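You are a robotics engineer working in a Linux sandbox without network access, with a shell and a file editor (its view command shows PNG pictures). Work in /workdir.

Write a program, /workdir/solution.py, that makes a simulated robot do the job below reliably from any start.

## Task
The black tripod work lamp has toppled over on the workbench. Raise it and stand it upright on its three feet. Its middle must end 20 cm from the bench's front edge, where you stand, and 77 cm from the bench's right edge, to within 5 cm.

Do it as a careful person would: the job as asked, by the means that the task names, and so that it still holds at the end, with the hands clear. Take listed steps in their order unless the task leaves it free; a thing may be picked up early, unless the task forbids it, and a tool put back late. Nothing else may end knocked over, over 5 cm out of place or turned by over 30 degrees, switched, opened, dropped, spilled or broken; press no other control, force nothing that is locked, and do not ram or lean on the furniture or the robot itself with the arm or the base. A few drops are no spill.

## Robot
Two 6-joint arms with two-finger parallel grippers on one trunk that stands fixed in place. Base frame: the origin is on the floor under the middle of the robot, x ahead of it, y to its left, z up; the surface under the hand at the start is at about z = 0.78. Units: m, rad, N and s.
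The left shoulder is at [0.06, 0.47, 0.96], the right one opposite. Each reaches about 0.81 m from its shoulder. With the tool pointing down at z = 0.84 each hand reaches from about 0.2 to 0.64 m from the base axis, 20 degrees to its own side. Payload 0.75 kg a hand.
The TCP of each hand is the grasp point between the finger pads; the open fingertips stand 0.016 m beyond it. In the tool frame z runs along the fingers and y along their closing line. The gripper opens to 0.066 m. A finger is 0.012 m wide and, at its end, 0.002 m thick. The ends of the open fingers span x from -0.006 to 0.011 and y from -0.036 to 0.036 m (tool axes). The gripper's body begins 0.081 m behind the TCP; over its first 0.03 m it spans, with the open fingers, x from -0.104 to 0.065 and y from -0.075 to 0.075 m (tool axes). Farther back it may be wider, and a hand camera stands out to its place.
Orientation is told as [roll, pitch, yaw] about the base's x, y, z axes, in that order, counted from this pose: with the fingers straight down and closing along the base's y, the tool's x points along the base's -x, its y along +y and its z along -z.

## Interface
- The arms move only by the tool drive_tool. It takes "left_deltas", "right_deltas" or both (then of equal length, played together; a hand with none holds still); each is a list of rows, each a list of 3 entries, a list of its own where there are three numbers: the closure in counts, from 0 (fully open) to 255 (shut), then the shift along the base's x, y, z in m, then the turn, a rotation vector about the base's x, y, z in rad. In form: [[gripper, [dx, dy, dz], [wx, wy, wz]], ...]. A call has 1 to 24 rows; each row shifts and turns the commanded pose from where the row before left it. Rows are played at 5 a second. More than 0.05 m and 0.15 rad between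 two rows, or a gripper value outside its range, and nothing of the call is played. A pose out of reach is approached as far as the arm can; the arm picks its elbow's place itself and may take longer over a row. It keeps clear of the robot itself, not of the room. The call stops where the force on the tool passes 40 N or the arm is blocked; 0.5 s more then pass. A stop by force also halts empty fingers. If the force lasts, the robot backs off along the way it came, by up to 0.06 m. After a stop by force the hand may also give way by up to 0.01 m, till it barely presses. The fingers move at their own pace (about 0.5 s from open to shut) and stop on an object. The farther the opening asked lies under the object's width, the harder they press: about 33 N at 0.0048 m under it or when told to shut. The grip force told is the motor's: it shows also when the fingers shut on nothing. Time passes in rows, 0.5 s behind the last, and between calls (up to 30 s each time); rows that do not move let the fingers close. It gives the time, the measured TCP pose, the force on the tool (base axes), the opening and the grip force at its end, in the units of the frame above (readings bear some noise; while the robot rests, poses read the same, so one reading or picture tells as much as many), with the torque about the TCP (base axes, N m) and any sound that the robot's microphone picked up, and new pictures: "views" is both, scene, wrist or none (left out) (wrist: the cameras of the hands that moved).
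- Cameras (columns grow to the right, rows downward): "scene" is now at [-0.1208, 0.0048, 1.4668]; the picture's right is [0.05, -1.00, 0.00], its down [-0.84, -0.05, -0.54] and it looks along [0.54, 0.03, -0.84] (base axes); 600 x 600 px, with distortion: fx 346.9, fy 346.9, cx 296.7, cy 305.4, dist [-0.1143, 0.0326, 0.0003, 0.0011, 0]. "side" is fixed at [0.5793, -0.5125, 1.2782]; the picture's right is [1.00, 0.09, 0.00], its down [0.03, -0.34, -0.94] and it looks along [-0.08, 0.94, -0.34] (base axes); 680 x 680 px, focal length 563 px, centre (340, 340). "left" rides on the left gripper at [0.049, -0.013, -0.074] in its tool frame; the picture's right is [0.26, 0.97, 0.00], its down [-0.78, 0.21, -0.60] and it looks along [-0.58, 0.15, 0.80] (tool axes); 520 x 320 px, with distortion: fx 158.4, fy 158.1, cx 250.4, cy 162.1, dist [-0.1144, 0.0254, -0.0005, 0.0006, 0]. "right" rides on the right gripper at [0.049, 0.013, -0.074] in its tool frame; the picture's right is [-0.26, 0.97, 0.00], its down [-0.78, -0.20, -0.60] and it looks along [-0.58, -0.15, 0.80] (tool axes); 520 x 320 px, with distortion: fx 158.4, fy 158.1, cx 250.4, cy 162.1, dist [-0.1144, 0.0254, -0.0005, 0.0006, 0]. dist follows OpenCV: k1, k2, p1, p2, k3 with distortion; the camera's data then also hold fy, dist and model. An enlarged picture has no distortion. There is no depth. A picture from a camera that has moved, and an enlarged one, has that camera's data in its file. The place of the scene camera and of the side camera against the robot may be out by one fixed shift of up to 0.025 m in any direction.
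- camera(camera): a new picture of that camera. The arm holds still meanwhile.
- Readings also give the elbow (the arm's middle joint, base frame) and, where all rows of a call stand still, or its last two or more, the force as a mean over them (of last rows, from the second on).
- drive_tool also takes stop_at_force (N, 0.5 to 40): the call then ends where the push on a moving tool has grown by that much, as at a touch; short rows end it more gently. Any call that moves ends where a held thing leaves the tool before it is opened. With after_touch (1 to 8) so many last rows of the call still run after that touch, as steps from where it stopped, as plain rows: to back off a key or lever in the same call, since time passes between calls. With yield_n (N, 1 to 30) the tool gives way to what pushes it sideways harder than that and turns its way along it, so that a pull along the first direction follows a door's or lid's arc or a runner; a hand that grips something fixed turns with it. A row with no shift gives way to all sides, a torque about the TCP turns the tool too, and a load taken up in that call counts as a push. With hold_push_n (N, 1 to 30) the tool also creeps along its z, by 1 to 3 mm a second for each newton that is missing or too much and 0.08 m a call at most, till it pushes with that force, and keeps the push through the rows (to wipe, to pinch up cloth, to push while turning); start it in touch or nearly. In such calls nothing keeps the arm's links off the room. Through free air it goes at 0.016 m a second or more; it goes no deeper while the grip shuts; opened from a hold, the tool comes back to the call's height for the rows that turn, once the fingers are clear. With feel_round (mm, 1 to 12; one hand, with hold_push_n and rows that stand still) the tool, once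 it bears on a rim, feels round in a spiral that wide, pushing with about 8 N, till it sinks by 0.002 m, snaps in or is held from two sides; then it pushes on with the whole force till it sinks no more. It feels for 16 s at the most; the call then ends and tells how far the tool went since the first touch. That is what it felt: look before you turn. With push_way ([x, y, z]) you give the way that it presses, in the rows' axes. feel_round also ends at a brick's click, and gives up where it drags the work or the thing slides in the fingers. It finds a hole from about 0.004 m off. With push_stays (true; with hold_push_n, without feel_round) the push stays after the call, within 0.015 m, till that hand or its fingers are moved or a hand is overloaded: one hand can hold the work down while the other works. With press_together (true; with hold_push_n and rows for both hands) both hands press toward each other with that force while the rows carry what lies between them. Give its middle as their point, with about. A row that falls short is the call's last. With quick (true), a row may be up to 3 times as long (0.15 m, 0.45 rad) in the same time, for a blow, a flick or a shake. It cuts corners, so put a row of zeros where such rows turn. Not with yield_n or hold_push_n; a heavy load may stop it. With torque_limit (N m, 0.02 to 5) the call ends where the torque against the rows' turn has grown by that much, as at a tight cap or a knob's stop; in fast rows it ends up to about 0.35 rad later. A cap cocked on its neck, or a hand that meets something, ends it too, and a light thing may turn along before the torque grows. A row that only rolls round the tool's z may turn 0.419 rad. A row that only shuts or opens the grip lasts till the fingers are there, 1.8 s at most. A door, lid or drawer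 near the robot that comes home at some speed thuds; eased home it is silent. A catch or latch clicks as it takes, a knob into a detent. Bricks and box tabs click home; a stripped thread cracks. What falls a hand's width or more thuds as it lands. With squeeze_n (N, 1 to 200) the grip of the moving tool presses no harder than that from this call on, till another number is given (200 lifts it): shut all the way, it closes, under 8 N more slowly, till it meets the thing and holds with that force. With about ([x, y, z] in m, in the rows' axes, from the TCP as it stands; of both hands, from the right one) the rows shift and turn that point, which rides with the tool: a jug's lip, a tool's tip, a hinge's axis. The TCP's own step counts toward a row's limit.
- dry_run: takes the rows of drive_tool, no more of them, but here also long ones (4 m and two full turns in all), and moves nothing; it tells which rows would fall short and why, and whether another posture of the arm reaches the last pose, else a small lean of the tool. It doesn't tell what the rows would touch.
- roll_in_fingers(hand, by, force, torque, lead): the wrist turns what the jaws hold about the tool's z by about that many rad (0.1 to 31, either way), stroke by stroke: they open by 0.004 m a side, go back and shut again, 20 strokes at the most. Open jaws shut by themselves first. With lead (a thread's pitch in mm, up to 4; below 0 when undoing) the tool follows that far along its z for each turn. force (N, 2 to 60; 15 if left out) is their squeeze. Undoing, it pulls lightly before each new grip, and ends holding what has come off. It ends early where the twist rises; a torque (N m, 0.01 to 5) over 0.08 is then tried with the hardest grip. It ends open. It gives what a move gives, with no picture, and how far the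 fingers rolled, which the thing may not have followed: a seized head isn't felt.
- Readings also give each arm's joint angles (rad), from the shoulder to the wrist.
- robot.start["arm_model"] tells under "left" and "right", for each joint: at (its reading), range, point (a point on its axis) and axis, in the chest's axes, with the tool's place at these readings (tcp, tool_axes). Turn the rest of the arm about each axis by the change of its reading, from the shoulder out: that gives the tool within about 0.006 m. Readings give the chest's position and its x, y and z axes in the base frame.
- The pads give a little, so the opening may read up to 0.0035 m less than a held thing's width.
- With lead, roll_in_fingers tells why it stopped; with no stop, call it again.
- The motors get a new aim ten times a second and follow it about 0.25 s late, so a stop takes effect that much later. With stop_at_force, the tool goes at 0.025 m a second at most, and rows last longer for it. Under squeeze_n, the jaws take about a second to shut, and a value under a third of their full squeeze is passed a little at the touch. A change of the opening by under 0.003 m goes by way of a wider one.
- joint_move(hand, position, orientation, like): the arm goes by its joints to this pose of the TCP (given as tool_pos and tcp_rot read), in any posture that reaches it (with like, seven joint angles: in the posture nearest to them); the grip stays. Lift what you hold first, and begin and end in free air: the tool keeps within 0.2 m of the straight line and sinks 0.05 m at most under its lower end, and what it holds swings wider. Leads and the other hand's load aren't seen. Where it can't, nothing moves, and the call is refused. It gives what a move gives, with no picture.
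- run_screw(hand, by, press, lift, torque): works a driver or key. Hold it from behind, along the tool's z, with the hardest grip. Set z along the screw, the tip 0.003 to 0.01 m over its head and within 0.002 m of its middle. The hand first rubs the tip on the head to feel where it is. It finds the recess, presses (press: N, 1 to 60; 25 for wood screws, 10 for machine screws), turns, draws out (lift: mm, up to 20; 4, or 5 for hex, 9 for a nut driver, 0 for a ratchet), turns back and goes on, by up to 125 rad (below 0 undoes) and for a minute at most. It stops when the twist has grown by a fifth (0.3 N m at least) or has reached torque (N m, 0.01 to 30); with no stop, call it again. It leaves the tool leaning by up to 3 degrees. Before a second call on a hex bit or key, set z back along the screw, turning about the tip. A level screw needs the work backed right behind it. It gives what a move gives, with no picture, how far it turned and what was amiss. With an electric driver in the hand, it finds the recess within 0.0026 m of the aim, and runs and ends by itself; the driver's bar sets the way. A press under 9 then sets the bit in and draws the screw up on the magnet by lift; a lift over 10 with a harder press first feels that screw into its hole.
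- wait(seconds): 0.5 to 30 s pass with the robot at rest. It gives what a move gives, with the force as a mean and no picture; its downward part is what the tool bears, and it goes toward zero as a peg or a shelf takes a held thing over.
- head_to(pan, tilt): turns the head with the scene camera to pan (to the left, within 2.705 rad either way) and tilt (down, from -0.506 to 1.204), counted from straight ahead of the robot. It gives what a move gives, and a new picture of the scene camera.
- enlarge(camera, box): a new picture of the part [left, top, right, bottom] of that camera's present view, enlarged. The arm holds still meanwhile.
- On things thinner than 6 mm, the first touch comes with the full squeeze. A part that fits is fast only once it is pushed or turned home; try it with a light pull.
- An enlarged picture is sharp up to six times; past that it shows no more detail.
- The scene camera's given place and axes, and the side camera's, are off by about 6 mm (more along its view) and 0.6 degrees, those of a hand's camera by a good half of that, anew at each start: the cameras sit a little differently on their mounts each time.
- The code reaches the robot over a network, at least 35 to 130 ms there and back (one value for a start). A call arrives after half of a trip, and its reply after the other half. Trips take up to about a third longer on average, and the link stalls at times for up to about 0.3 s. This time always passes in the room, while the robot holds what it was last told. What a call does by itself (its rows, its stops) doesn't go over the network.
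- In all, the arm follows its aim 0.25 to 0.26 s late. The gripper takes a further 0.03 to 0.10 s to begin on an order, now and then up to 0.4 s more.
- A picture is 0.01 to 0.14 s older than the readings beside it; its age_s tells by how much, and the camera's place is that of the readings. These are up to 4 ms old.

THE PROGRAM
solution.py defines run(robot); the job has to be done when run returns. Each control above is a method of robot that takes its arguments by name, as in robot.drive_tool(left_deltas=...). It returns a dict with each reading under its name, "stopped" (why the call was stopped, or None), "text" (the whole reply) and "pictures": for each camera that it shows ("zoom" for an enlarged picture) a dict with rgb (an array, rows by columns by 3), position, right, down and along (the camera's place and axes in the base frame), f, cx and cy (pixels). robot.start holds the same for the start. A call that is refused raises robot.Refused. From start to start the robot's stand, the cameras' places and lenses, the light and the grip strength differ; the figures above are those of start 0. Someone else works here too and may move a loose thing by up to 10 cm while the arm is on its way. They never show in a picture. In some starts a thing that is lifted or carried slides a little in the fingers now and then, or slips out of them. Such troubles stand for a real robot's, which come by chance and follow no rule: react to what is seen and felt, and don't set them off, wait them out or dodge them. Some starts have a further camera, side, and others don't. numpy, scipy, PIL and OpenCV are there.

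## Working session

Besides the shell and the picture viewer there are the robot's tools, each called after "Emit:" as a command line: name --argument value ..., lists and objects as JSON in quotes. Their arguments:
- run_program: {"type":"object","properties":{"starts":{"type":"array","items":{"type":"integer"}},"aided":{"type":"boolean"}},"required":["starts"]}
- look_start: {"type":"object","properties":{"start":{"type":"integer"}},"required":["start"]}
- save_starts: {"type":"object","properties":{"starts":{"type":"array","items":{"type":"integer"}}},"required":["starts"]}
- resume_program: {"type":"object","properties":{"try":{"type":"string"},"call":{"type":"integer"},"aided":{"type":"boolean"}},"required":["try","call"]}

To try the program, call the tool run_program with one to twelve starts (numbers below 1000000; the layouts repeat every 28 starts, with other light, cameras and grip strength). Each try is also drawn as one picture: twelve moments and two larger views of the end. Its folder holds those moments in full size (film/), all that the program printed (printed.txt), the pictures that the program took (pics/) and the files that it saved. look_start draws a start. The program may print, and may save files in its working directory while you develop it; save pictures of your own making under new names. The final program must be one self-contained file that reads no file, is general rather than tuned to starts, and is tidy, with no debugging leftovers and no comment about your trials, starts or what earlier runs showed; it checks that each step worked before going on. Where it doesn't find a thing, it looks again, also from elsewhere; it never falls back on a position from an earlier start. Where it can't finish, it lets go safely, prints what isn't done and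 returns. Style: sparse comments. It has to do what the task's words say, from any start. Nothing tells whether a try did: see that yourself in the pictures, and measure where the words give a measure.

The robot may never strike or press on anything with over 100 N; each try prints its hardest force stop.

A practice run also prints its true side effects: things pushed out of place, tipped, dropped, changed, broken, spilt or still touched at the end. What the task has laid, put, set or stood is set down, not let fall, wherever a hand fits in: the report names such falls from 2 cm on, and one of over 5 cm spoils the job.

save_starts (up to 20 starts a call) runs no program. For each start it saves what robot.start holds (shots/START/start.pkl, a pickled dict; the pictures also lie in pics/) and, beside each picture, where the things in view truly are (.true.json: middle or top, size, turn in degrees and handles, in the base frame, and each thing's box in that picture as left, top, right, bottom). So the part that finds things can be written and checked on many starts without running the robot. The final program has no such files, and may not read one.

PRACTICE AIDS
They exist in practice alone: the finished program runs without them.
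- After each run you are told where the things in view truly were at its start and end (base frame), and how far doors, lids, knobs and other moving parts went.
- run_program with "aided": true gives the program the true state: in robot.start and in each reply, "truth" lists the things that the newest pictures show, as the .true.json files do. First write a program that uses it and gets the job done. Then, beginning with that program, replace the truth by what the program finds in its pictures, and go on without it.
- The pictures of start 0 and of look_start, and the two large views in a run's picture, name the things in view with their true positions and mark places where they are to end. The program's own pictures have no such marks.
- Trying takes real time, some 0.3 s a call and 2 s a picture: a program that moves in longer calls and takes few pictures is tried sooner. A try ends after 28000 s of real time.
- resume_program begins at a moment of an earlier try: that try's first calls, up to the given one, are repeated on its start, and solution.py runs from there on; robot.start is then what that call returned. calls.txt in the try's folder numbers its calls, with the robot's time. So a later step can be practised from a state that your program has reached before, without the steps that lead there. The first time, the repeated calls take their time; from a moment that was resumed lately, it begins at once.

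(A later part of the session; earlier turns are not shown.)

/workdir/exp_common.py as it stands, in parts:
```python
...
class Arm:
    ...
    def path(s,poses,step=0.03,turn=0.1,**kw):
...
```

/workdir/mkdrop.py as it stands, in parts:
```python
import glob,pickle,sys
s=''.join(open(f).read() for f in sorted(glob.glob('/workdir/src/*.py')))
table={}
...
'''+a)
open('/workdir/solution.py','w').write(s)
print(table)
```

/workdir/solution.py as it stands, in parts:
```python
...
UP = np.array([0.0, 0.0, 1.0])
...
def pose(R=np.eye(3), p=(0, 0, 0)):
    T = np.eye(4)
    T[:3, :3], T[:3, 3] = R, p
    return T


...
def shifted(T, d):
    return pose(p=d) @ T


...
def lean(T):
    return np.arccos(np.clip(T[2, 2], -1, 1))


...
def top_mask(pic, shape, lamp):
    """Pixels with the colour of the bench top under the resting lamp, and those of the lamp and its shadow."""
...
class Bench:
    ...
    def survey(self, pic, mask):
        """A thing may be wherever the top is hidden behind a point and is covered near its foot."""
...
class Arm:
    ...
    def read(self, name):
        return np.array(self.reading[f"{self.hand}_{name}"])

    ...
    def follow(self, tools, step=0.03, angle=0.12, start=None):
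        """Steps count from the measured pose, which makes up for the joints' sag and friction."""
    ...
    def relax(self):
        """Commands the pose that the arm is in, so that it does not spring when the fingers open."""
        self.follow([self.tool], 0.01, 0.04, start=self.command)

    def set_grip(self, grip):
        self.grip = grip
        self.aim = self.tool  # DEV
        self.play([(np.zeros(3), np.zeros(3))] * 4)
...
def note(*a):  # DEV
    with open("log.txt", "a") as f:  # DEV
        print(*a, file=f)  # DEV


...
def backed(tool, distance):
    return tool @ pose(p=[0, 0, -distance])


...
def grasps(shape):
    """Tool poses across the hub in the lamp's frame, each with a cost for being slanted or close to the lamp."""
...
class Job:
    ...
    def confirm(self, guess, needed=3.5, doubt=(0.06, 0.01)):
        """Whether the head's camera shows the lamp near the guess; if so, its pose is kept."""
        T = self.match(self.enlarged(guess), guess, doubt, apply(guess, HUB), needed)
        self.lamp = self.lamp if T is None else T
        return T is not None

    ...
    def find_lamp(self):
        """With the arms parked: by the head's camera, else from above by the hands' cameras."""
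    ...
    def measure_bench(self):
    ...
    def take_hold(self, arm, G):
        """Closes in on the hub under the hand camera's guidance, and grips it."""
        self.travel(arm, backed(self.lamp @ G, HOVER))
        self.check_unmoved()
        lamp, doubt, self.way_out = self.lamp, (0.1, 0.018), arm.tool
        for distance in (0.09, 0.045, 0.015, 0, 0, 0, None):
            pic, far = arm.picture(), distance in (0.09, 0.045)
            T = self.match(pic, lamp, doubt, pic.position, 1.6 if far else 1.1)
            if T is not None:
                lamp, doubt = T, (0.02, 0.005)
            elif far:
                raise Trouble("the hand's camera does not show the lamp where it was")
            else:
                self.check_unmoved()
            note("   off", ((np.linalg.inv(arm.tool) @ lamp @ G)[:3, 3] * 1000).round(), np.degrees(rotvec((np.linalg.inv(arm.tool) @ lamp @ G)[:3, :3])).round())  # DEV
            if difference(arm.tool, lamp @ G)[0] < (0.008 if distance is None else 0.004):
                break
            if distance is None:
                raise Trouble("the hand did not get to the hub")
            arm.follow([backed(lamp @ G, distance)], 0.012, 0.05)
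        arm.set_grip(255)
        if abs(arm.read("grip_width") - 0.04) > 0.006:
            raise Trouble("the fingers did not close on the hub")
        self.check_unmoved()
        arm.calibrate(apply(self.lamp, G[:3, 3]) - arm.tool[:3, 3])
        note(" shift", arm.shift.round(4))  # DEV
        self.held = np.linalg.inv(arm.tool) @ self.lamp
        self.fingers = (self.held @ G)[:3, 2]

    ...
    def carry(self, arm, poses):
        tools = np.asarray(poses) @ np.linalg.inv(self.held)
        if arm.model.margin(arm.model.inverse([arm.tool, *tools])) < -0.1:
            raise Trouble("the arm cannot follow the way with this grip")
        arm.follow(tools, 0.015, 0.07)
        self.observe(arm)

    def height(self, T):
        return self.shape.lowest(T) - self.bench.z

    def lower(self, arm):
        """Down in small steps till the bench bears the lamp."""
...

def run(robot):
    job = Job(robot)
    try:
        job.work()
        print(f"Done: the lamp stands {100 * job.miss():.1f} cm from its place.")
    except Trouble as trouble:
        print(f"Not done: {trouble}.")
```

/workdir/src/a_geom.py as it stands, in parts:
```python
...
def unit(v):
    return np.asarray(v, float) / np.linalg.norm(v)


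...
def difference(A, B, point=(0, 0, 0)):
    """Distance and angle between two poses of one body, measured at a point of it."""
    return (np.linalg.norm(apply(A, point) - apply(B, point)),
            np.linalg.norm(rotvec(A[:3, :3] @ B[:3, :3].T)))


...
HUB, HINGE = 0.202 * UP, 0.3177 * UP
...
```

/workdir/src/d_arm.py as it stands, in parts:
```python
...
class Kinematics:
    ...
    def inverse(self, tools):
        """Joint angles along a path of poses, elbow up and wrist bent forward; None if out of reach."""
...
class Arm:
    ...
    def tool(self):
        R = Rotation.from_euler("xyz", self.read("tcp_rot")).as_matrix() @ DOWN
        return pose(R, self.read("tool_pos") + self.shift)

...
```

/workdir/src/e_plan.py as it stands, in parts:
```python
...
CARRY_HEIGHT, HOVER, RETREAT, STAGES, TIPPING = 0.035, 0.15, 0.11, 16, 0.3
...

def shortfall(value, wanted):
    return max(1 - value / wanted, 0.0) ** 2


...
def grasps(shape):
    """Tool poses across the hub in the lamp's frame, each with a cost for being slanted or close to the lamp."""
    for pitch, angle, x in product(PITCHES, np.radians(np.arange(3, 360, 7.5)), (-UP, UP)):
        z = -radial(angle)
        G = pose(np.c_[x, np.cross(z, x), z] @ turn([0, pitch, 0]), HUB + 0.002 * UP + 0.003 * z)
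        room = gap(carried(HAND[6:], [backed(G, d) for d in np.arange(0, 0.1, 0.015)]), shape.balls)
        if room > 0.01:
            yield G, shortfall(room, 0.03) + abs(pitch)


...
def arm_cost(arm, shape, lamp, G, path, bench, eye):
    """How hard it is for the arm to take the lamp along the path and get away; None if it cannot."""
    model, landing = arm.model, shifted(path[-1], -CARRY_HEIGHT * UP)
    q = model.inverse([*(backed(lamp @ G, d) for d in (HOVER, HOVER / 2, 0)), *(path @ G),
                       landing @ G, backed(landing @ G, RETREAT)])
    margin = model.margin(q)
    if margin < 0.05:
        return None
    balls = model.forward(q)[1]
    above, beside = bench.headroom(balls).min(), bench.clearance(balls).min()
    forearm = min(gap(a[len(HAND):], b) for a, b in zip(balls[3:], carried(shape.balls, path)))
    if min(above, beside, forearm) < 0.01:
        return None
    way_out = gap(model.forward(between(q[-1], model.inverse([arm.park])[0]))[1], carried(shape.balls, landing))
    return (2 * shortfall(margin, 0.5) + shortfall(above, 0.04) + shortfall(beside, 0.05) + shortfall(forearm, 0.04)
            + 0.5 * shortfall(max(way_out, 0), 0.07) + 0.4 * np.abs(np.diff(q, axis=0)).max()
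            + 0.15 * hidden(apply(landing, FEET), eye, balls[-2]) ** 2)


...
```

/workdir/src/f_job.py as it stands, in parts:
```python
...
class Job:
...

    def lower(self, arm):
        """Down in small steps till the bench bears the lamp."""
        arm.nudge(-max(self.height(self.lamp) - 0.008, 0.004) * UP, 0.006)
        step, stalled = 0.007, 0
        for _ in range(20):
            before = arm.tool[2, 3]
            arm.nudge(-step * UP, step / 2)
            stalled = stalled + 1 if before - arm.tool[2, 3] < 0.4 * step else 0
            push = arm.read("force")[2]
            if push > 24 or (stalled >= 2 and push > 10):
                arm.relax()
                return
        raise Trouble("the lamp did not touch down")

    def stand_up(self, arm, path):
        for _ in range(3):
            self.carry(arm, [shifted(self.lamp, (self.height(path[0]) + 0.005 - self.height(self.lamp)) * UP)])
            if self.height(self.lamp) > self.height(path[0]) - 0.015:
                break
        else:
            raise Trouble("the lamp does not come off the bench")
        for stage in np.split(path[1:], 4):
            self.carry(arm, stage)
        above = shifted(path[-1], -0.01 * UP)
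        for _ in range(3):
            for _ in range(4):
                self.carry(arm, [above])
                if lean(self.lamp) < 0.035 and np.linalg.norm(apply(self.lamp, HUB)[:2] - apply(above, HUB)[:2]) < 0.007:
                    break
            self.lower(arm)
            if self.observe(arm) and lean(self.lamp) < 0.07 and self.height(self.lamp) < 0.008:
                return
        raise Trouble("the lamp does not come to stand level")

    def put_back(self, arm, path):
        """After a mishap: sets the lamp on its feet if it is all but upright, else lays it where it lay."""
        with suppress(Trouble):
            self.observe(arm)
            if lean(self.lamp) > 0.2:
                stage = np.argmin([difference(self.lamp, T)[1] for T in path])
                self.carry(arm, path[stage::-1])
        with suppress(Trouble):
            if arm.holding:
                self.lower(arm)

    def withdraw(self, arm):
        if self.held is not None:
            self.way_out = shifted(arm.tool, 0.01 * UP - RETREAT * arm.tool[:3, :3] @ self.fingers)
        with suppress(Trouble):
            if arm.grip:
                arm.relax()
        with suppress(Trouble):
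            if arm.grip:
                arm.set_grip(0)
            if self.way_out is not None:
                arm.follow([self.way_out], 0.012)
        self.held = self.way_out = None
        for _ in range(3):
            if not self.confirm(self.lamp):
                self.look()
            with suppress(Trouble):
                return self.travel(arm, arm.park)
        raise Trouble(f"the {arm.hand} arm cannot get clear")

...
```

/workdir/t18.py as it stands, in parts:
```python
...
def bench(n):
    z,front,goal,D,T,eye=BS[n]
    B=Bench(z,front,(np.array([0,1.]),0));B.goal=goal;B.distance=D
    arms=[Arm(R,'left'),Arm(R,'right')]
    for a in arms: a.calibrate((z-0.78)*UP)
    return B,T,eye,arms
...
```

View /workdir/v/m.png

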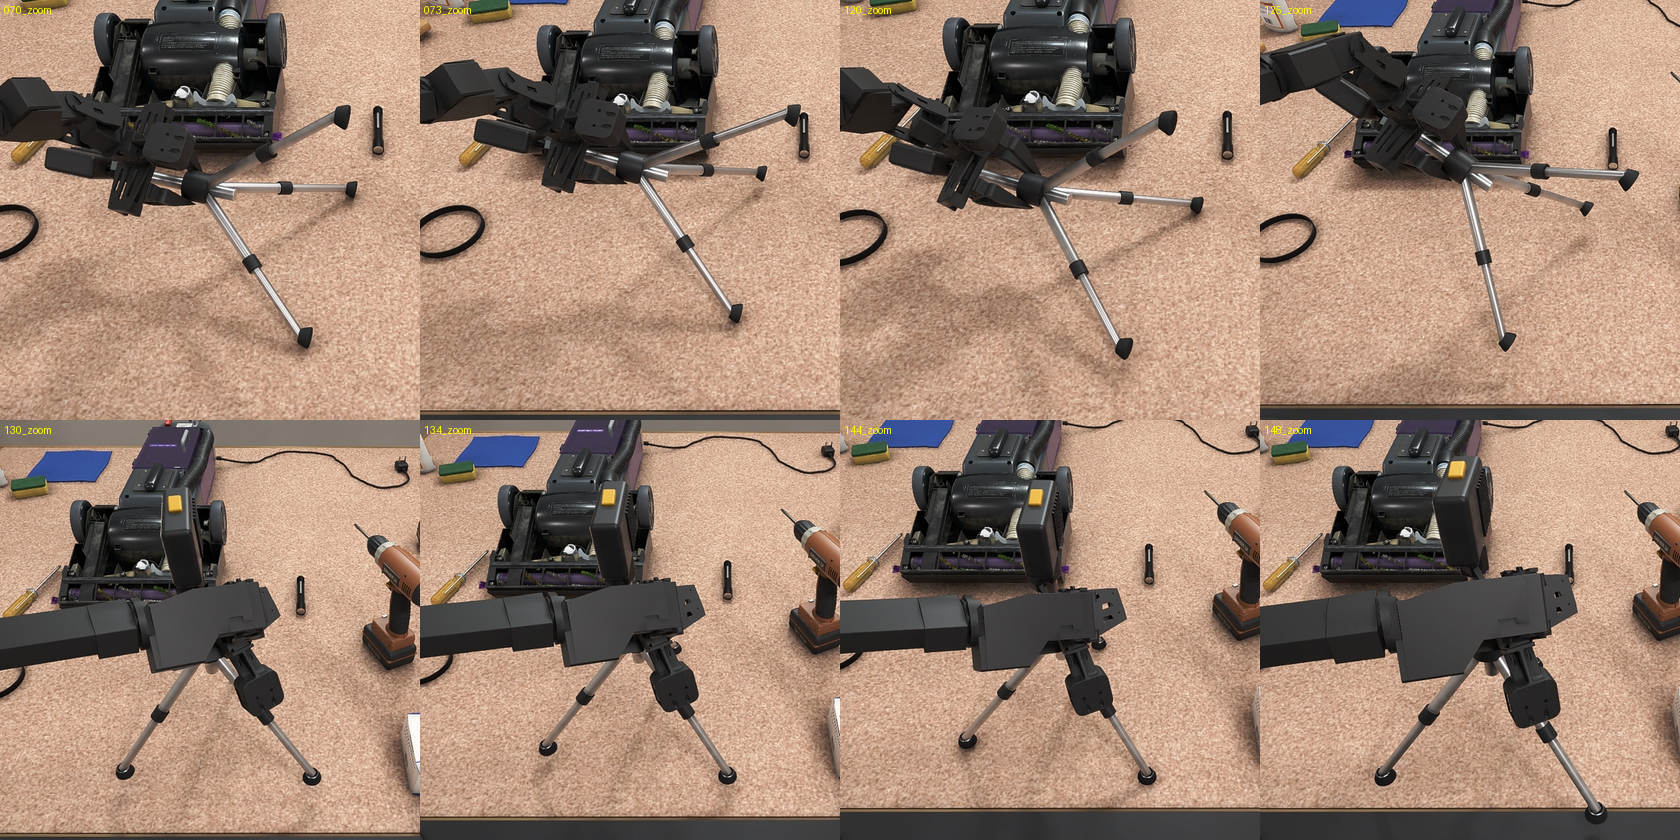

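```bash
cd /workdir && cat > mkexp.py <<'E'
import glob
s=''.join(open(f).read() for f in sorted(glob.glob('/workdir/src/*.py')))
s+='''

def run(robot):
    job = Job(robot)
    for arm in job.arms:
        arm.follow([arm.park], 0.04)
    job.find_lamp(); job.measure_bench()
    job.bench.survey(job.view, top_mask(job.view, job.shape, job.lamp))
    arm = job.arms[0]
    G0 = list(grasps(job.shape))[4][0]
    for off, sq in ((-0.008, 5), (0.0, 5), (0.008, 5), (-0.008, 10), (0.008, 10)):
        G = shifted(G0, off * UP)
        try:
            robot.drive_tool(left_deltas=[[0, [0, 0, 0], [0, 0, 0]]], squeeze_n=sq)
            job.take_hold(arm, G)
            note("EXP", off, sq, arm.read("grip_width"), arm.read("finger_force"))
            for _ in range(3):
                job.carry(arm, [shifted(job.lamp, 0.018 * UP)])
                note("EXP lean", np.degrees(lean(job.lamp)).round(1), round(job.height(job.lamp), 3), arm.read("grip_width"))
            job.carry(arm, [shifted(job.lamp, -0.03 * UP)])
            job.lower(arm)
        except Trouble as t:
            note("EXP trouble", t)
        arm.relax(); arm.set_grip(0)
        arm.follow([backed(arm.tool, 0.12)], 0.012)
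        job.held = None
        job.confirm(job.lamp)
'''
s=s.replace('if abs(arm.read("grip_width") - 0.04) > 0.006:','arm.set_grip(255)\n        if abs(arm.read("grip_width") - 0.04) > 0.008:')
open('/workdir/solution.py','w').write(s)
E
python3 mkexp.py
```

```text
(no output)
```

Emit:
run_program --starts '[19]' --aided true

```text
start 19: the program ran to its end; ended at 193 s after 131 calls; force stops 0; side effects: none; picture: runs/018_start19/film.png
truly, at the start (base frame, m): tripod work lamp middle [0.525, 0.194, 0.856], turned 1.0 degrees; bench front edge top [0.33, 0.2, 0.78], turned -90.0 degrees; box of nitrile gloves middle [0.33, -0.28, 0.813], turned -90.0 degrees; brown cordless drill middle [0.586, -0.186, 0.916], turned 25.0 degrees; yellow direction slider middle [0.609, -0.176, 0.951], slid to 0.0 (shut -0.005, open 0.005); drill trigger middle [0.623, -0.169, 0.934], slid to -0.0 (shut 0.0, open 0.008); drill clutch ring middle [0.652, -0.156, 0.978], turned to 60.0 degrees (shut 0.0, open 120.0); drill chuck middle [0.681, -0.142, 0.978], turned to 0.0 degrees (shut 0.0, open 360.0); brown-band battery middle [0.605, -0.177, 0.811], turned 25.0 degrees; work lamp head middle [0.551, 0.396, 0.83], turned to -0.0 degrees (shut 0.0, open 50.0)
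truly, at the end (base frame, m): tripod work lamp middle [0.552, 0.18, 0.856], turned -5.0 degrees; bench front edge top [0.33, 0.2, 0.78], turned -90.0 degrees; work lamp head middle [0.599, 0.378, 0.83], turned to -0.0 degrees (shut 0.0, open 50.0); sole plate screw middle [0.712, 0.194, 0.828], turned -90.0 degrees; worn bristle barrel middle [0.736, 0.341, 0.82], turned to -0.0 degrees (shut 0.0, open 360.0); sole plate screw middle [0.77, 0.203, 0.852], turned -90.0 degrees; worn brush roll middle [0.736, 0.35, 0.82], turned -90.0 degrees; sole plate screw middle [0.77, 0.388, 0.851], turned -90.0 degrees; black sole plate middle [0.812, 0.35, 0.861], turned -90.0 degrees; white height cam middle [0.814, 0.352, 0.822], turned to 0.0 degrees (shut 0.0, open 180.0); new belt middle [0.525, 0.6, 0.786]; sole plate screw middle [0.77, 0.497, 0.852], turned -90.0 degrees; stretched belt middle [0.817, 0.459, 0.833]; black pen torch middle [0.786, 0.0, 0.791], turned -90.0 degrees; box of nitrile gloves middle [0.33, -0.28, 0.813], turned -90.0 degrees; east vacuum wheel middle [0.929, 0.193, 0.886], turned to 0.0 degrees (shut 0.0, open 360.0)
truly, parts that move: yellow direction slider slides from -5 (shut) to 5 (open) mm: 0 at the start, 0 to 0 on the way, 0 at the end; drill trigger slides from 0 (shut) to 8 (open) mm: -0 at the start, -0 to -0 on the way, -0 at the end; drill clutch ring turns from 0 (shut) to 120 (open) degrees: 60 at the start, 60 to 60 on the way, 60 at the end; drill chuck turns from 0 (shut) to 360 (open) degrees: 0 at the start, 0 to 0 on the way, 0 at the end; work lamp head turns from 0 (shut) to 50 (open) degrees: -0 at the start, -0 to 0.2 on the way, -0 at the end; worn bristle barrel turns from 0 (shut) to 360 (open) degrees: -0 at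 the start, -0 to -0 on the way, -0 at the end; white height cam turns from 0 (shut) to 180 (open) degrees: 0 at the start, 0 to 0 on the way, 0 at the end; east vacuum wheel turns from 0 (shut) to 360 (open) degrees: 0 at the start, 0 to 0 on the way, 0 at the end
```

```bash
cd /workdir && grep -E "^EXP|shift" runs/018_start19/log.txt
```

```text
EXP trouble the fingers did not close on the hub
 shift [ 0.0064 -0.0056  0.0093]
EXP 0.0 5 0.044 5.2
EXP lean 97.7 0.0 0.0431
EXP lean 98.3 0.0 0.0439
EXP trouble stopped in row 2 (left hand): the held thing left the tool; the commanded pose is now the measured one
 shift [ 0.0079 -0.0041  0.0079]
EXP 0.008 5 0.0432 6.7
EXP lean 97.7 -0.0 0.0436
EXP lean 97.8 -0.0 0.0436
EXP trouble stopped in row 2 (left hand): the held thing left the tool; the commanded pose is now the measured one
EXP trouble the fingers did not close on the hub
 shift [ 0.008  -0.004   0.0074]
EXP 0.008 10 0.0432 8.3
EXP lean 97.7 -0.0 0.043
EXP lean 97.8 -0.0 0.0431
EXP lean 97.9 0.005 0.043
```

```bash
cd /workdir && cat > mkexp.py <<'E'
import glob,sys
s=''.join(open(f).read() for f in sorted(glob.glob('/workdir/src/*.py')))
s+='''

def run(robot):
    job = Job(robot)
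    for arm in job.arms:
        arm.follow([arm.park], 0.04)
    job.find_lamp(); job.measure_bench()
    job.bench.survey(job.view, top_mask(job.view, job.shape, job.lamp))
    arm = job.arms[0]
    for n, off, deep in %s:
        G = shifted(list(grasps(job.shape))[n][0], off * UP) @ pose(p=[0, 0, deep])
        try:
            job.take_hold(arm, G)
            note("EXP", n, off, deep, arm.read("grip_width"), arm.read("finger_force"))
            for d in (0.035, 0.02):
                job.carry(arm, [shifted(job.lamp, d * UP)])
                note("EXP lean", np.degrees(lean(job.lamp)).round(1), round(job.height(job.lamp), 3), arm.read("grip_width"), arm.read("wrist_torque"))
            job.carry(arm, [shifted(job.lamp, -0.03 * UP)])
            job.lower(arm)
        except Trouble as t:
            note("EXP trouble", t)
        arm.relax(); arm.set_grip(0)
        arm.follow([backed(arm.tool, 0.12)], 0.012)
        job.held = None
        job.confirm(job.lamp)
''' % sys.argv[1]
open('/workdir/solution.py','w').write(s)
E
python3 mkexp.py "((57,0,0),(57,0.005,0),(57,0,0.006),(57,0,-0.005),(57,0.005,0.006),(51,0,0))"
```

```text
(no output)
```

Emit:
run_program --starts '[19]'

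```text
start 19: the program crashed; ended at 97 s after 61 calls; force stops 0; side effects: none; picture: runs/019_start19/film.png
truly, at the start (base frame, m): tripod work lamp middle [0.525, 0.194, 0.856], turned 1.0 degrees; bench front edge top [0.33, 0.2, 0.78], turned -90.0 degrees; box of nitrile gloves middle [0.33, -0.28, 0.813], turned -90.0 degrees; brown cordless drill middle [0.586, -0.186, 0.916], turned 25.0 degrees; yellow direction slider middle [0.609, -0.176, 0.951], slid to 0.0 (shut -0.005, open 0.005); drill trigger middle [0.623, -0.169, 0.934], slid to -0.0 (shut 0.0, open 0.008); drill clutch ring middle [0.652, -0.156, 0.978], turned to 60.0 degrees (shut 0.0, open 120.0); drill chuck middle [0.681, -0.142, 0.978], turned to 0.0 degrees (shut 0.0, open 360.0); brown-band battery middle [0.605, -0.177, 0.811], turned 25.0 degrees; work lamp head middle [0.551, 0.396, 0.83], turned to -0.0 degrees (shut 0.0, open 50.0)
truly, at the end (base frame, m): tripod work lamp middle [0.535, 0.198, 0.856], turned 1.0 degrees; bench front edge top [0.33, 0.2, 0.78], turned -90.0 degrees; work lamp head middle [0.562, 0.4, 0.83], turned to -0.0 degrees (shut 0.0, open 50.0); sole plate screw middle [0.712, 0.194, 0.828], turned -90.0 degrees; worn bristle barrel middle [0.736, 0.341, 0.82], turned to -0.0 degrees (shut 0.0, open 360.0); sole plate screw middle [0.77, 0.203, 0.852], turned -90.0 degrees; worn brush roll middle [0.736, 0.35, 0.82], turned -90.0 degrees; sole plate screw middle [0.77, 0.388, 0.851], turned -90.0 degrees; black sole plate middle [0.812, 0.35, 0.861], turned -90.0 degrees; white height cam middle [0.814, 0.352, 0.822], turned to 0.0 degrees (shut 0.0, open 180.0); new belt middle [0.525, 0.6, 0.786]; sole plate screw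 middle [0.77, 0.497, 0.852], turned -90.0 degrees; stretched belt middle [0.817, 0.459, 0.833]; black pen torch middle [0.786, 0.0, 0.791], turned -90.0 degrees; box of nitrile gloves middle [0.33, -0.28, 0.813], turned -90.0 degrees; east vacuum wheel middle [0.929, 0.193, 0.886], turned to 0.0 degrees (shut 0.0, open 360.0)
truly, parts that move: yellow direction slider slides from -5 (shut) to 5 (open) mm: 0 at the start, 0 to 0 on the way, 0 at the end; drill trigger slides from 0 (shut) to 8 (open) mm: -0 at the start, -0 to -0 on the way, -0 at the end; drill clutch ring turns from 0 (shut) to 120 (open) degrees: 60 at the start, 60 to 60 on the way, 60 at the end; drill chuck turns from 0 (shut) to 360 (open) degrees: 0 at the start, 0 to 0 on the way, 0 at the end; work lamp head turns from 0 (shut) to 50 (open) degrees: -0 at the start, -0 to 0.2 on the way, -0 at the end; worn bristle barrel turns from 0 (shut) to 360 (open) degrees: -0 at the start, -0 to -0 on the way, -0 at the end; white height cam turns from 0 (shut) to 180 (open) degrees: 0 at the start, 0 to 0 on the way, 0 at the end; east vacuum wheel turns from 0 (shut) to 360 (open) degrees: 0 at the start, 0 to 0 on the way, 0 at the end
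Traceback (most recent call last):
  File "solution.py", line 1062, in run
    arm.relax(); arm.set_grip(0)
    ~~~~~~~~~^^
  File "solution.py", line 597, in relax
    self.follow([self.tool], 0.01, 0.04, start=self.command)
    ~~~~~~~~~~~^^^^^^^^^^^^^^^^^^^^^^^^^^^^^^^^^^^^^^^^^^^^^
  File "solution.py", line 586, in follow
    self.play(steps)
    ~~~~~~~~~^^^^^^^
  File "solution.py", line 575, in play
    raise Trouble(self.reading["stopped"] or f"the {self.hand} arm fell short")
<run_path>.Trouble: stopped in row 1 (left hand): the held thing left the tool; the commanded pose is now the measured one
```

```bash
cd /workdir && grep -E "^EXP|shift|off" runs/019_start19/log.txt; tail -22 runs/019_start19/log.txt | cut -c1-200
```

```text
   off [ 11.  -7. 137.] [0. 0. 2.]
   off [ 2.  1. 92.] [-0.  0.  0.]
   off [-0.  7. 45.] [-1. -0.  0.]
   off [-0.  1. 13.] [-1.  0. -1.]
   off [ 1. -1.  0.] [ 0. -0. -0.]
 shift [-0.0001 -0.0191  0.0117]
EXP 57 0 0 0.0422 22.6
EXP lean 97.4 0.001 0.0415 [ 0.11 -0.24  0.19]
EXP lean 96.6 0.018 0.0415 [ 0.05 -0.24  0.2 ]
   off [  0. -20. 161.] [ 2. -1.  1.]
   off [ 0.  7. 87.] [-1.  0.  0.]
   off [-2.  7. 48.] [-1.  0.  1.]
   off [ 2. -0. 12.] [-1.  1. -1.]
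   off [ 1. -0. -1.] [-0. -0. -0.]
 shift [-0.0002 -0.0189  0.0125]
EXP 57 0.005 0 0.0421 21.9
EXP lean 96.8 -0.0 0.0413 [ 0.08 -0.26  0.23]
EXP trouble the lamp slipped out of the fingers
   off [ 0.  7. 87.] [-1.  0.  0.]
  t 81.0 l [0.485 0.269 0.896] err [-4.  4. -2.] [-0.  1. -0.] lead [ 6. -6.  1.] [ 0. -2.  1.] F [-13.   4.   3.] w 0.0655 q [ 0.2  0.3  2.   0.9  0.6 -2.4] 
 wrist [0.2 0.8 0.  0.5 0.  0.4 1.  0.  0.  0. ] 2.9 hub [0.503 0.236 0.864] d [ 2. -1. -1.] [ 0. -0.  0.] lean 97.0 head 0.0 0 [ 2.7 -0.   0.6] low -0.004
   off [-2.  7. 48.] [-1.  0.  1.]
  t 83.3 l [0.502 0.248 0.872] err [ 0. -2. -1.] [-0. -0. -0.] lead [ 5. -4.  2.] [ 0. -2.  1.] F [-12.   4.   3.] w 0.0655 q [ 0.3  0.4  1.9  0.9  0.5 -2.4] 
 wrist [0.  0.4 0.  0.3 0.  0.3 0.9 0.  0.  0. ] 1.8 hub [0.503 0.238 0.865] d [-0.  2.  1.] [-0. -1.  1.] lean 97.0 head 0.0 0 [ 2.3 -0.   0.5] low -0.005
   off [ 2. -0. 12.] [-1.  1. -1.]
  t 85.1 l [0.506 0.243 0.861] err [ 0. -1. -0.] [ 0. -0. -0.] lead [ 5. -3.  3.] [-0. -2.  1.] F [-13.   5.   5.] w 0.0655 q [ 0.3  0.4  1.9  1.   0.4 -2.4] 
 wrist [0.  0.  0.  0.1 0.  0.1 0.5 0.  0.  0. ] 0.8 hub [0.503 0.239 0.865] d [-0.  0. -0.] [-1.  0. -0.] lean 97.6 head 0.0 0 [ 2.  -0.   0.4] low -0.003
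look [1.  0.8 1.  0.7 0.9 1.  0.8 0.  0.4 0. ] 6.5 hub [0.505 0.236 0.866] d [-0.  0.  0.] [0. 0. 0.] lean 97.7 head 0.0 0 [ 2.4 -0.1  0.5] low 0.0
   off [ 1. -0. -1.] [-0. -0. -0.]
  t 90.8 l [0.509 0.242 0.862] err [ 2. -2.  0.] [-0. -0.  0.] lead [ 3. -1.  2.] [ 0. -1.  1.] F [-8.  3.  3.] w 0.0421 q [ 0.3  0.4  1.9  1.   0.4 -2.4] 
look [1.  0.8 0.9 0.7 0.9 1.  0.4 0.1 0.4 0. ] 6.2 hub [0.505 0.236 0.866] d [-0. -0. -0.] [-0.  0.  0.] lean 97.7 head 0.0 0 [ 2.5 -0.2  0.4] low -0.0
 shift [-0.0002 -0.0189  0.0125]
EXP 57 0.005 0 0.0421 21.9
  t 93.5 l [0.5   0.244 0.867] err [ -9.   2. -30.] [ 1.  3. -0.] lead [12. -4. 32.] [-1. -5.  1.] F [ -0.  -2. -18.] w 0.0413 q [ 0.3  0.4  1.9  0.8  0.5 -2.3] 
look [1.  0.8 0.9 0.8 1.  1.  0.5 0.1 0.6 0. ] 6.6 hub [0.496 0.239 0.872] d [-0.  1.  1.] [ 0. -3.  1.] lean 96.8 head 0.0 0 [ 2.8 -0.3  0.3] low -0.0
EXP lean 96.8 -0.0 0.0413 [ 0.08 -0.26  0.23]
  t 96.6 l [0.505 0.244 0.902] err [ 5. -0. 14.] [-1. -1.  1.] lead [ 7. -3. 18.] [-0. -3.  1.] F [ 2. -0. -6.] w 0.0001 q [ 0.3  0.3  1.9  0.8  0.5 -2.2] 
EXP trouble the lamp slipped out of the fingers
  t 97.4 l [0.504 0.244 0.902] err [-0. -0.  0.] [-0.  0. -0.] lead [ 0.  0. -0.] [ 0. -0.  0.] F [-4. -0. -1.] w 0.0001 q [ 0.3  0.3  1.9  0.8  0.5 -2.2] stopped in row 1 (left hand): the held thing 
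"time: 97.4\nleft_tool_pos: [0.5046, 0.2626, 0.8897]\nleft_tcp_rot: [0.539, -0.345, -1.995]\nleft_force: [-4.0, -0.1, -1.0]\nleft_wrist_torque: [0.0, -0.19 ... ]\nleft joints allow a turn about the to
```

```bash
cd /workdir && rm -rf src_v4 && cp -r src src_v4 && python3 - <<'E'
import re
p='src/e_plan.py'; s=open(p).read()
s=s.replace('''def shortfall(value, wanted):''','''def drawn_away(tool, fingers, column):
    """The tool backed off square to the column, so that a slanted hand does not catch under the lamp's head."""
    return shifted(tool, -RETREAT * unit(fingers - (fingers @ column) * column))


def shortfall(value, wanted):''')
s=s.replace("yield G, shortfall(room, 0.03) + abs(pitch)","yield G, shortfall(room, 0.03) + 4 * pitch ** 2")
s=s.replace('''    q = model.inverse([*(backed(lamp @ G, d) for d in (HOVER, HOVER / 2, 0)), *(path @ G),
                       landing @ G, backed(landing @ G, RETREAT)])''','''    q = model.inverse([*(backed(lamp @ G, d) for d in (HOVER, HOVER / 2, 0)), *(path @ G),
                       landing @ G, drawn_away(landing @ G, (landing @ G)[:3, 2], UP)])''')
open(p,'w').write(s)
p='src/f_job.py'; s=open(p).read()
s=s.replace('''        for _ in range(3):
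            self.carry(arm, [shifted(self.lamp, (self.height(path[0]) + 0.005 - self.height(self.lamp)) * UP)])''','''        for _ in range(6):
            self.carry(arm, [shifted(self.lamp, (self.height(path[0]) + 0.005 - self.height(self.lamp)) * UP)])''')
s=s.replace('''        for stage in np.split(path[1:], 4):
            self.carry(arm, stage)
''','''        for first in range(self.stage(path) + 1, len(path), 4):
            self.carry(arm, path[first:first + 4])
''')
s=s.replace('''                stage = np.argmin([difference(self.lamp, T)[1] for T in path])
                self.carry(arm, path[stage::-1])''','''                self.carry(arm, path[self.stage(path)::-1])''')
s=s.replace('''    def lower(self, arm):''','''    def stage(self, path):
        """How far along the path the lamp has come."""
        return np.argmin([distance + angle for distance, angle in (difference(self.lamp, T, HUB) for T in path)])

    def lower(self, arm):''')
s=s.replace('''            self.way_out = shifted(arm.tool, 0.01 * UP - RETREAT * arm.tool[:3, :3] @ self.fingers)''','''            self.way_out = drawn_away(arm.tool, arm.tool[:3, :3] @ self.fingers, (arm.tool @ self.held)[:3, 2])''')
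open(p,'w').write(s)
E
cat t18.py; cat t19.py; cat t20.py
```

```text
from t11 import *
BS=pickle.load(open('benches.pkl','rb'))
def bench(n):
    z,front,goal,D,T,eye=BS[n]
    B=Bench(z,front,(np.array([0,1.]),0));B.goal=goal;B.distance=D
    arms=[Arm(R,'left'),Arm(R,'right')]
    for a in arms: a.calibrate((z-0.78)*UP)
    return B,T,eye,arms
if __name__=='__main__':
  for n in map(int,sys.argv[1:]):
    B,T,eye,arms=bench(n)
    t=time.time();p=best_plan(arms,sh,T,B,B.goal,0.0,eye,Counter())
    print(n,round(time.time()-t,1),str(desc(T,p)).replace('array','').replace('np.float64',''),'fall',round(fall_cost(sh,p.path,B,arms),2),'path',round(path_cost(sh,p.path,B),2),flush=True)
    q=p.arm.model.inverse(p.path@p.grasp)
    print('    ',*[str(x.round(1)) for x in q[::4]])
from t18 import *
def breakdown(arm, shape, lamp, G, path, bench, eye):
    model, landing = arm.model, shifted(path[-1], -CARRY_HEIGHT * UP)
    q = model.inverse([*(backed(lamp @ G, d) for d in (HOVER, HOVER / 2, 0)), *(path @ G), landing @ G, backed(landing @ G, RETREAT)])
    margin = model.margin(q)
    if margin < 0.05: return None
    balls = model.forward(q)[1]
    above, beside = bench.headroom(balls).min(), bench.clearance(balls).min()
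    forearm = min(gap(a[len(HAND):], b) for a, b in zip(balls[3:], carried(shape.balls, path)))
    if min(above, beside, forearm) < 0.01: return None
    way_out = gap(model.forward(between(q[-1], model.inverse([arm.park])[0]))[1], carried(shape.balls, landing))
    spots=np.array([V.mean(0) for V in shape.parts[:9]])
    return np.array([2 * shortfall(margin, 0.5), shortfall(above, 0.04), shortfall(beside, 0.05) , shortfall(forearm, 0.04), 0.5 * shortfall(max(way_out, 0), 0.07), 0.4 * np.abs(np.diff(q, axis=0)).max()]),hidden(apply(landing, FEET), eye, balls[-2]),hidden(apply(landing, spots), eye, balls[-2])
for n in map(int,sys.argv[1:]):
    B,T,eye,arms=bench(n)
    paths=[]
    for (ti,timing), yaw in product(enumerate(TIMINGS), np.radians(np.arange(-180, 180, 10))):
        path = raising_path(sh, T, B, B.goal, yaw, timing, 0)
        c = path_cost(sh, path, B)
        if c is not None: paths.append((c,fall_cost(sh,path,B,arms),ti,yaw,path))
    res=[];arm=arms[0]
    for k,(G,awk) in enumerate(GR):
        if arm.model.margin(arm.model.inverse([backed(T @ G, d) for d in (HOVER, HOVER / 2, 0)])) < 0.05: continue
        best=None
        for c,f,ti,yaw,path in paths:
            b=breakdown(arm,sh,T,G,path,B,eye)
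            if b is None: continue
            tot=c+0.5*f+awk+b[0].sum()+0.05*abs(yaw)+0.3*b[2]
            if best is None or tot<best[0]: best=(tot,k,awk,c,f,ti,yaw,path,b)
        if best: res.append(best)
    print('start',n)
    for tot,k,awk,c,f,ti,yaw,path,b in sorted(res,key=lambda r:r[0])[:6]:
        G=GR[k][0]
        az=np.degrees(np.arctan2(path[:,1,2],path[:,0,2]));le=np.degrees([lean(x) for x in path])
        print(f'{tot:.2f} g{k} pitch {np.degrees(np.arcsin(G[2,2])):.0f} x{G[2,0]:.0f} awk {awk:.2f} path {c:.2f} fall {f:.2f} T{ti} yaw {np.degrees(yaw):.0f}',(T@G)[:3,2].round(2),(path[-1]@G)[:3,2].round(2),b[0].round(2),b[1:],[(int(l),int(a)) for l,a in zip(le[4::4],az[4::4]) if l>1])
from t18 import *
import builtins
B,T0,eye,arms=bench(int(sys.argv[1]))
B.distance=B.distance*0+1
for a in arms: a.model.low[2]=0.5
arm=arms[0];model=arm.model
def best(T):
    paths=[]
    for timing, yaw in product(TIMINGS, np.radians(np.arange(-120, 130, 15))):
        path = raising_path(sh, T, B, B.goal, yaw, timing, 0)
        if path_cost(sh, path, B) is not None: paths.append(path)
    bq=0
    for G,awk in GR:
        q0=model.inverse([backed(T @ G, d) for d in (HOVER, HOVER / 2, 0)])
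        if model.margin(q0) < 0.05 or q0[:,2].min()<=bq or B.headroom(model.forward(q0)[1]).min()<0.01: continue
        for path in paths:
            if arm_cost(arm,sh,T,G,path,B,eye) is not None:
                bq=max(bq,model.inverse([T@G,*(path@G)])[:,2].min())
    return bq
z=B.z
import t11; t11.z=z
print(B.goal)
for xy in eval(sys.argv[2]):
    print(xy,round(np.hypot(xy[0]-0.06,xy[1]-0.47),2),[(az,float(round(best(lying(xy,az)),1))) for az in range(-90,31,15)],flush=True)
```

```bash
cd /workdir && cat src/*.py > solution.py && head -20 t11.py && (python3 t18.py 12 13 14 15 16 17 > o1.txt 2>&1 & python3 t18.py 18 19 20 21 22 23 > o2.txt 2>&1; wait; cat o1.txt o2.txt | cut -c1-230)
```

```text
from dev import *
import sys
class R: start=pickle.load(open('shots/3/start.pkl','rb'))
sh=SHAPES[0]
z,f,r,D,T0=pickle.load(open('bench0.pkl','rb'));B=Bench(z,f,r);B.distance=D
eye=np.array([-0.12,0,1.467])
arms=[Arm(R,'left'),Arm(R,'right')]
for a in arms: a.calibrate(np.array([0.015,0.013,-0.006]))
rests=sh.resting_poses()
GR=list(grasps(sh))
def lying(xy,yaw,k=1):
    T=rests[k]
    head=np.arctan2(*(T[:3,2][[1,0]])) if k else 0
    return pose(turn((np.radians(yaw)-head)*UP),[*xy,z])@T
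def desc(T,p):
    if p is None: return None
    az=np.degrees(np.arctan2(p.path[:,1,2],p.path[:,0,2]));le=np.degrees([lean(x) for x in p.path])
    return (p.name,round(best_plan.least,2),'pitch',int(np.degrees(np.arcsin(p.grasp[2,2])).round()),(T@p.grasp)[:3,2].round(2),(p.path[-1]@p.grasp)[:3,2].round(2),round(p.arm.model.margin(p.arm.model.inverse(p.path@p.grasp)),2),[(int(l),int(a)) for l,a in zip(le[4::4],az[4::4]) if l>1])
if __name__=='__main__':
  print(B.goal, apply(T0,HUB),len(GR))
12 2.4 (('left', 57), (1.18), 'pitch', -15, ([ 0.35, -0.5 , -0.79]), ([ 0.81,  0.53, -0.26]), (0.44), [(74, 70), (49, 68), (24, 65)]) fall 0.01 path 0.0
     [ 0.2  0.4  1.7  0.8  0.7 -2.3] [ 0.4  0.2  1.6 -0.   0.8 -1.6] [ 0.7  0.2  1.5 -0.6  1.1 -1.3] [ 0.9  0.3  1.5 -1.   1.3 -1.2] [ 1.1  0.5  1.5 -1.3  1.5 -1.1]
13 3.5 (('left', 146), (1.36), 'pitch', 15, ([ 0.91, -0.07, -0.4 ]), ([ 0.88, -0.41,  0.26]), (0.53), [(63, 72), (28, 64)]) fall 0.0 path 0.11
     [ 0.7  0.4  2.2 -2.2  0.7  1.1] [ 1.   0.2  2.  -1.7  1.1  0.1] [ 1.1  0.2  2.1 -1.9  1.3 -0.3] [ 1.2  0.4  2.2 -2.2  1.5 -0.5] [ 1.1  0.3  2.3 -2.5  1.4 -0.3]
14 2.6 (('left', 146), (1.21), 'pitch', 15, ([ 0.92, -0.07, -0.39]), ([ 0.87, -0.42,  0.26]), (0.41), [(62, 72), (27, 63)]) fall 0.0 path 0.11
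     [ 0.6  0.5  2.  -2.2  0.7  1. ] [ 0.9  0.3  1.9 -1.8  1.   0.1] [ 1.   0.3  2.  -2.   1.2 -0.3] [ 1.   0.4  2.1 -2.4  1.4 -0.4] [ 0.9  0.4  2.2 -2.6  1.3 -0.3]
15 2.6 (('left', 57), (1.17), 'pitch', -15, ([ 0.35, -0.49, -0.8 ]), ([ 0.81,  0.53, -0.26]), (0.45), [(73, 70), (48, 68), (24, 65)]) fall 0.0 path 0.0
     [ 0.1  0.4  1.7  0.8  0.7 -2.3] [ 0.4  0.2  1.7 -0.   0.7 -1.6] [ 0.7  0.2  1.6 -0.6  1.  -1.3] [ 0.9  0.2  1.6 -1.   1.3 -1.2] [ 1.1  0.4  1.7 -1.3  1.5 -1.1]
16 3.6 (('left', 146), (1.34), 'pitch', 15, ([ 0.92, -0.07, -0.4 ]), ([ 0.87, -0.41,  0.26]), (0.54), [(62, 72), (27, 64)]) fall 0.0 path 0.11
     [ 0.7  0.4  2.2 -2.2  0.7  1.1] [ 1.   0.2  2.  -1.7  1.1  0.1] [ 1.1  0.2  2.1 -1.9  1.3 -0.3] [ 1.2  0.4  2.2 -2.2  1.5 -0.4] [ 1.1  0.3  2.3 -2.5  1.4 -0.3]
17 2.8 (('left', 146), (1.17), 'pitch', 15, ([ 0.91, -0.06, -0.41]), ([ 0.89, -0.39,  0.26]), (0.43), [(62, 73), (27, 64)]) fall 0.0 path 0.09
     [ 0.6  0.4  2.1 -2.2  0.6  1. ] [ 0.9  0.3  2.  -1.8  1.   0.1] [ 1.   0.3  2.  -2.   1.2 -0.3] [ 1.   0.4  2.2 -2.4  1.4 -0.4] [ 0.9  0.3  2.3 -2.6  1.4 -0.3]
18 2.5 (('left', 57), (1.15), 'pitch', -15, ([ 0.35, -0.5 , -0.79]), ([ 0.81,  0.52, -0.26]), (0.46), [(73, 70), (48, 67), (24, 65)]) fall 0.0 path 0.0
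     [ 0.2  0.5  1.7  0.8  0.7 -2.3] [ 0.4  0.3  1.6 -0.   0.7 -1.7] [ 0.7  0.2  1.6 -0.6  1.  -1.3] [ 0.9  0.3  1.6 -1.   1.3 -1.2] [ 1.1  0.4  1.6 -1.3  1.5 -1.1]
19 3.3 (('left', 146), (1.28), 'pitch', 15, ([ 0.91, -0.06, -0.4 ]), ([ 0.88, -0.4 ,  0.26]), (0.51), [(62, 72), (27, 64)]) fall 0.0 path 0.1
     [ 0.7  0.4  2.1 -2.2  0.7  1.1] [ 1.   0.3  2.  -1.7  1.1  0.1] [ 1.1  0.3  2.1 -1.9  1.3 -0.3] [ 1.2  0.4  2.2 -2.3  1.5 -0.4] [ 1.1  0.3  2.3 -2.5  1.4 -0.3]
20 2.7 (('left', 146), (1.27), 'pitch', 15, ([ 0.91, -0.07, -0.4 ]), ([ 0.88, -0.41,  0.26]), (0.4), [(62, 72), (27, 64)]) fall 0.0 path 0.11
     [ 0.6  0.5  2.  -2.3  0.6  1.1] [ 0.8  0.3  1.9 -1.8  1.   0.1] [ 1.   0.3  2.  -2.   1.2 -0.3] [ 1.   0.4  2.1 -2.4  1.4 -0.4] [ 0.9  0.3  2.2 -2.7  1.3 -0.3]
21 3.8 (('left', 146), (1.45), 'pitch', 15, ([ 0.92, -0.06, -0.4 ]), ([ 0.88, -0.4 ,  0.26]), (0.49), [(62, 73), (27, 64)]) fall 0.01 path 0.11
     [ 0.6  0.4  2.2 -2.3  0.7  1.1] [ 0.9  0.2  2.1 -1.8  1.   0.2] [ 1.1  0.2  2.2 -2.   1.3 -0.3] [ 1.1  0.3  2.3 -2.3  1.5 -0.4] [ 1.   0.3  2.4 -2.6  1.4 -0.3]
22 3.4 (('left', 146), (1.28), 'pitch', 15, ([ 0.92, -0.07, -0.4 ]), ([ 0.88, -0.41,  0.26]), (0.38), [(62, 72), (27, 64)]) fall 0.0 path 0.11
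     [ 0.6  0.5  2.  -2.2  0.6  1. ] [ 0.8  0.3  1.9 -1.8  1.   0.1] [ 1.   0.3  2.  -2.   1.2 -0.3] [ 1.   0.4  2.1 -2.4  1.4 -0.4] [ 0.9  0.4  2.2 -2.7  1.3 -0.3]
23 3.0 (('left', 57), (1.26), 'pitch', -15, ([ 0.36, -0.49, -0.79]), ([ 0.81,  0.52, -0.26]), (0.42), [(72, 70), (48, 67), (24, 65)]) fall 0.0 path 0.0
     [ 0.3  0.5  1.6  0.7  0.6 -2.2] [ 0.5  0.3  1.6 -0.1  0.8 -1.5] [ 0.7  0.3  1.5 -0.6  1.1 -1.3] [ 0.9  0.4  1.4 -1.   1.3 -1.2] [ 1.1  0.5  1.5 -1.3  1.6 -1.1]
```

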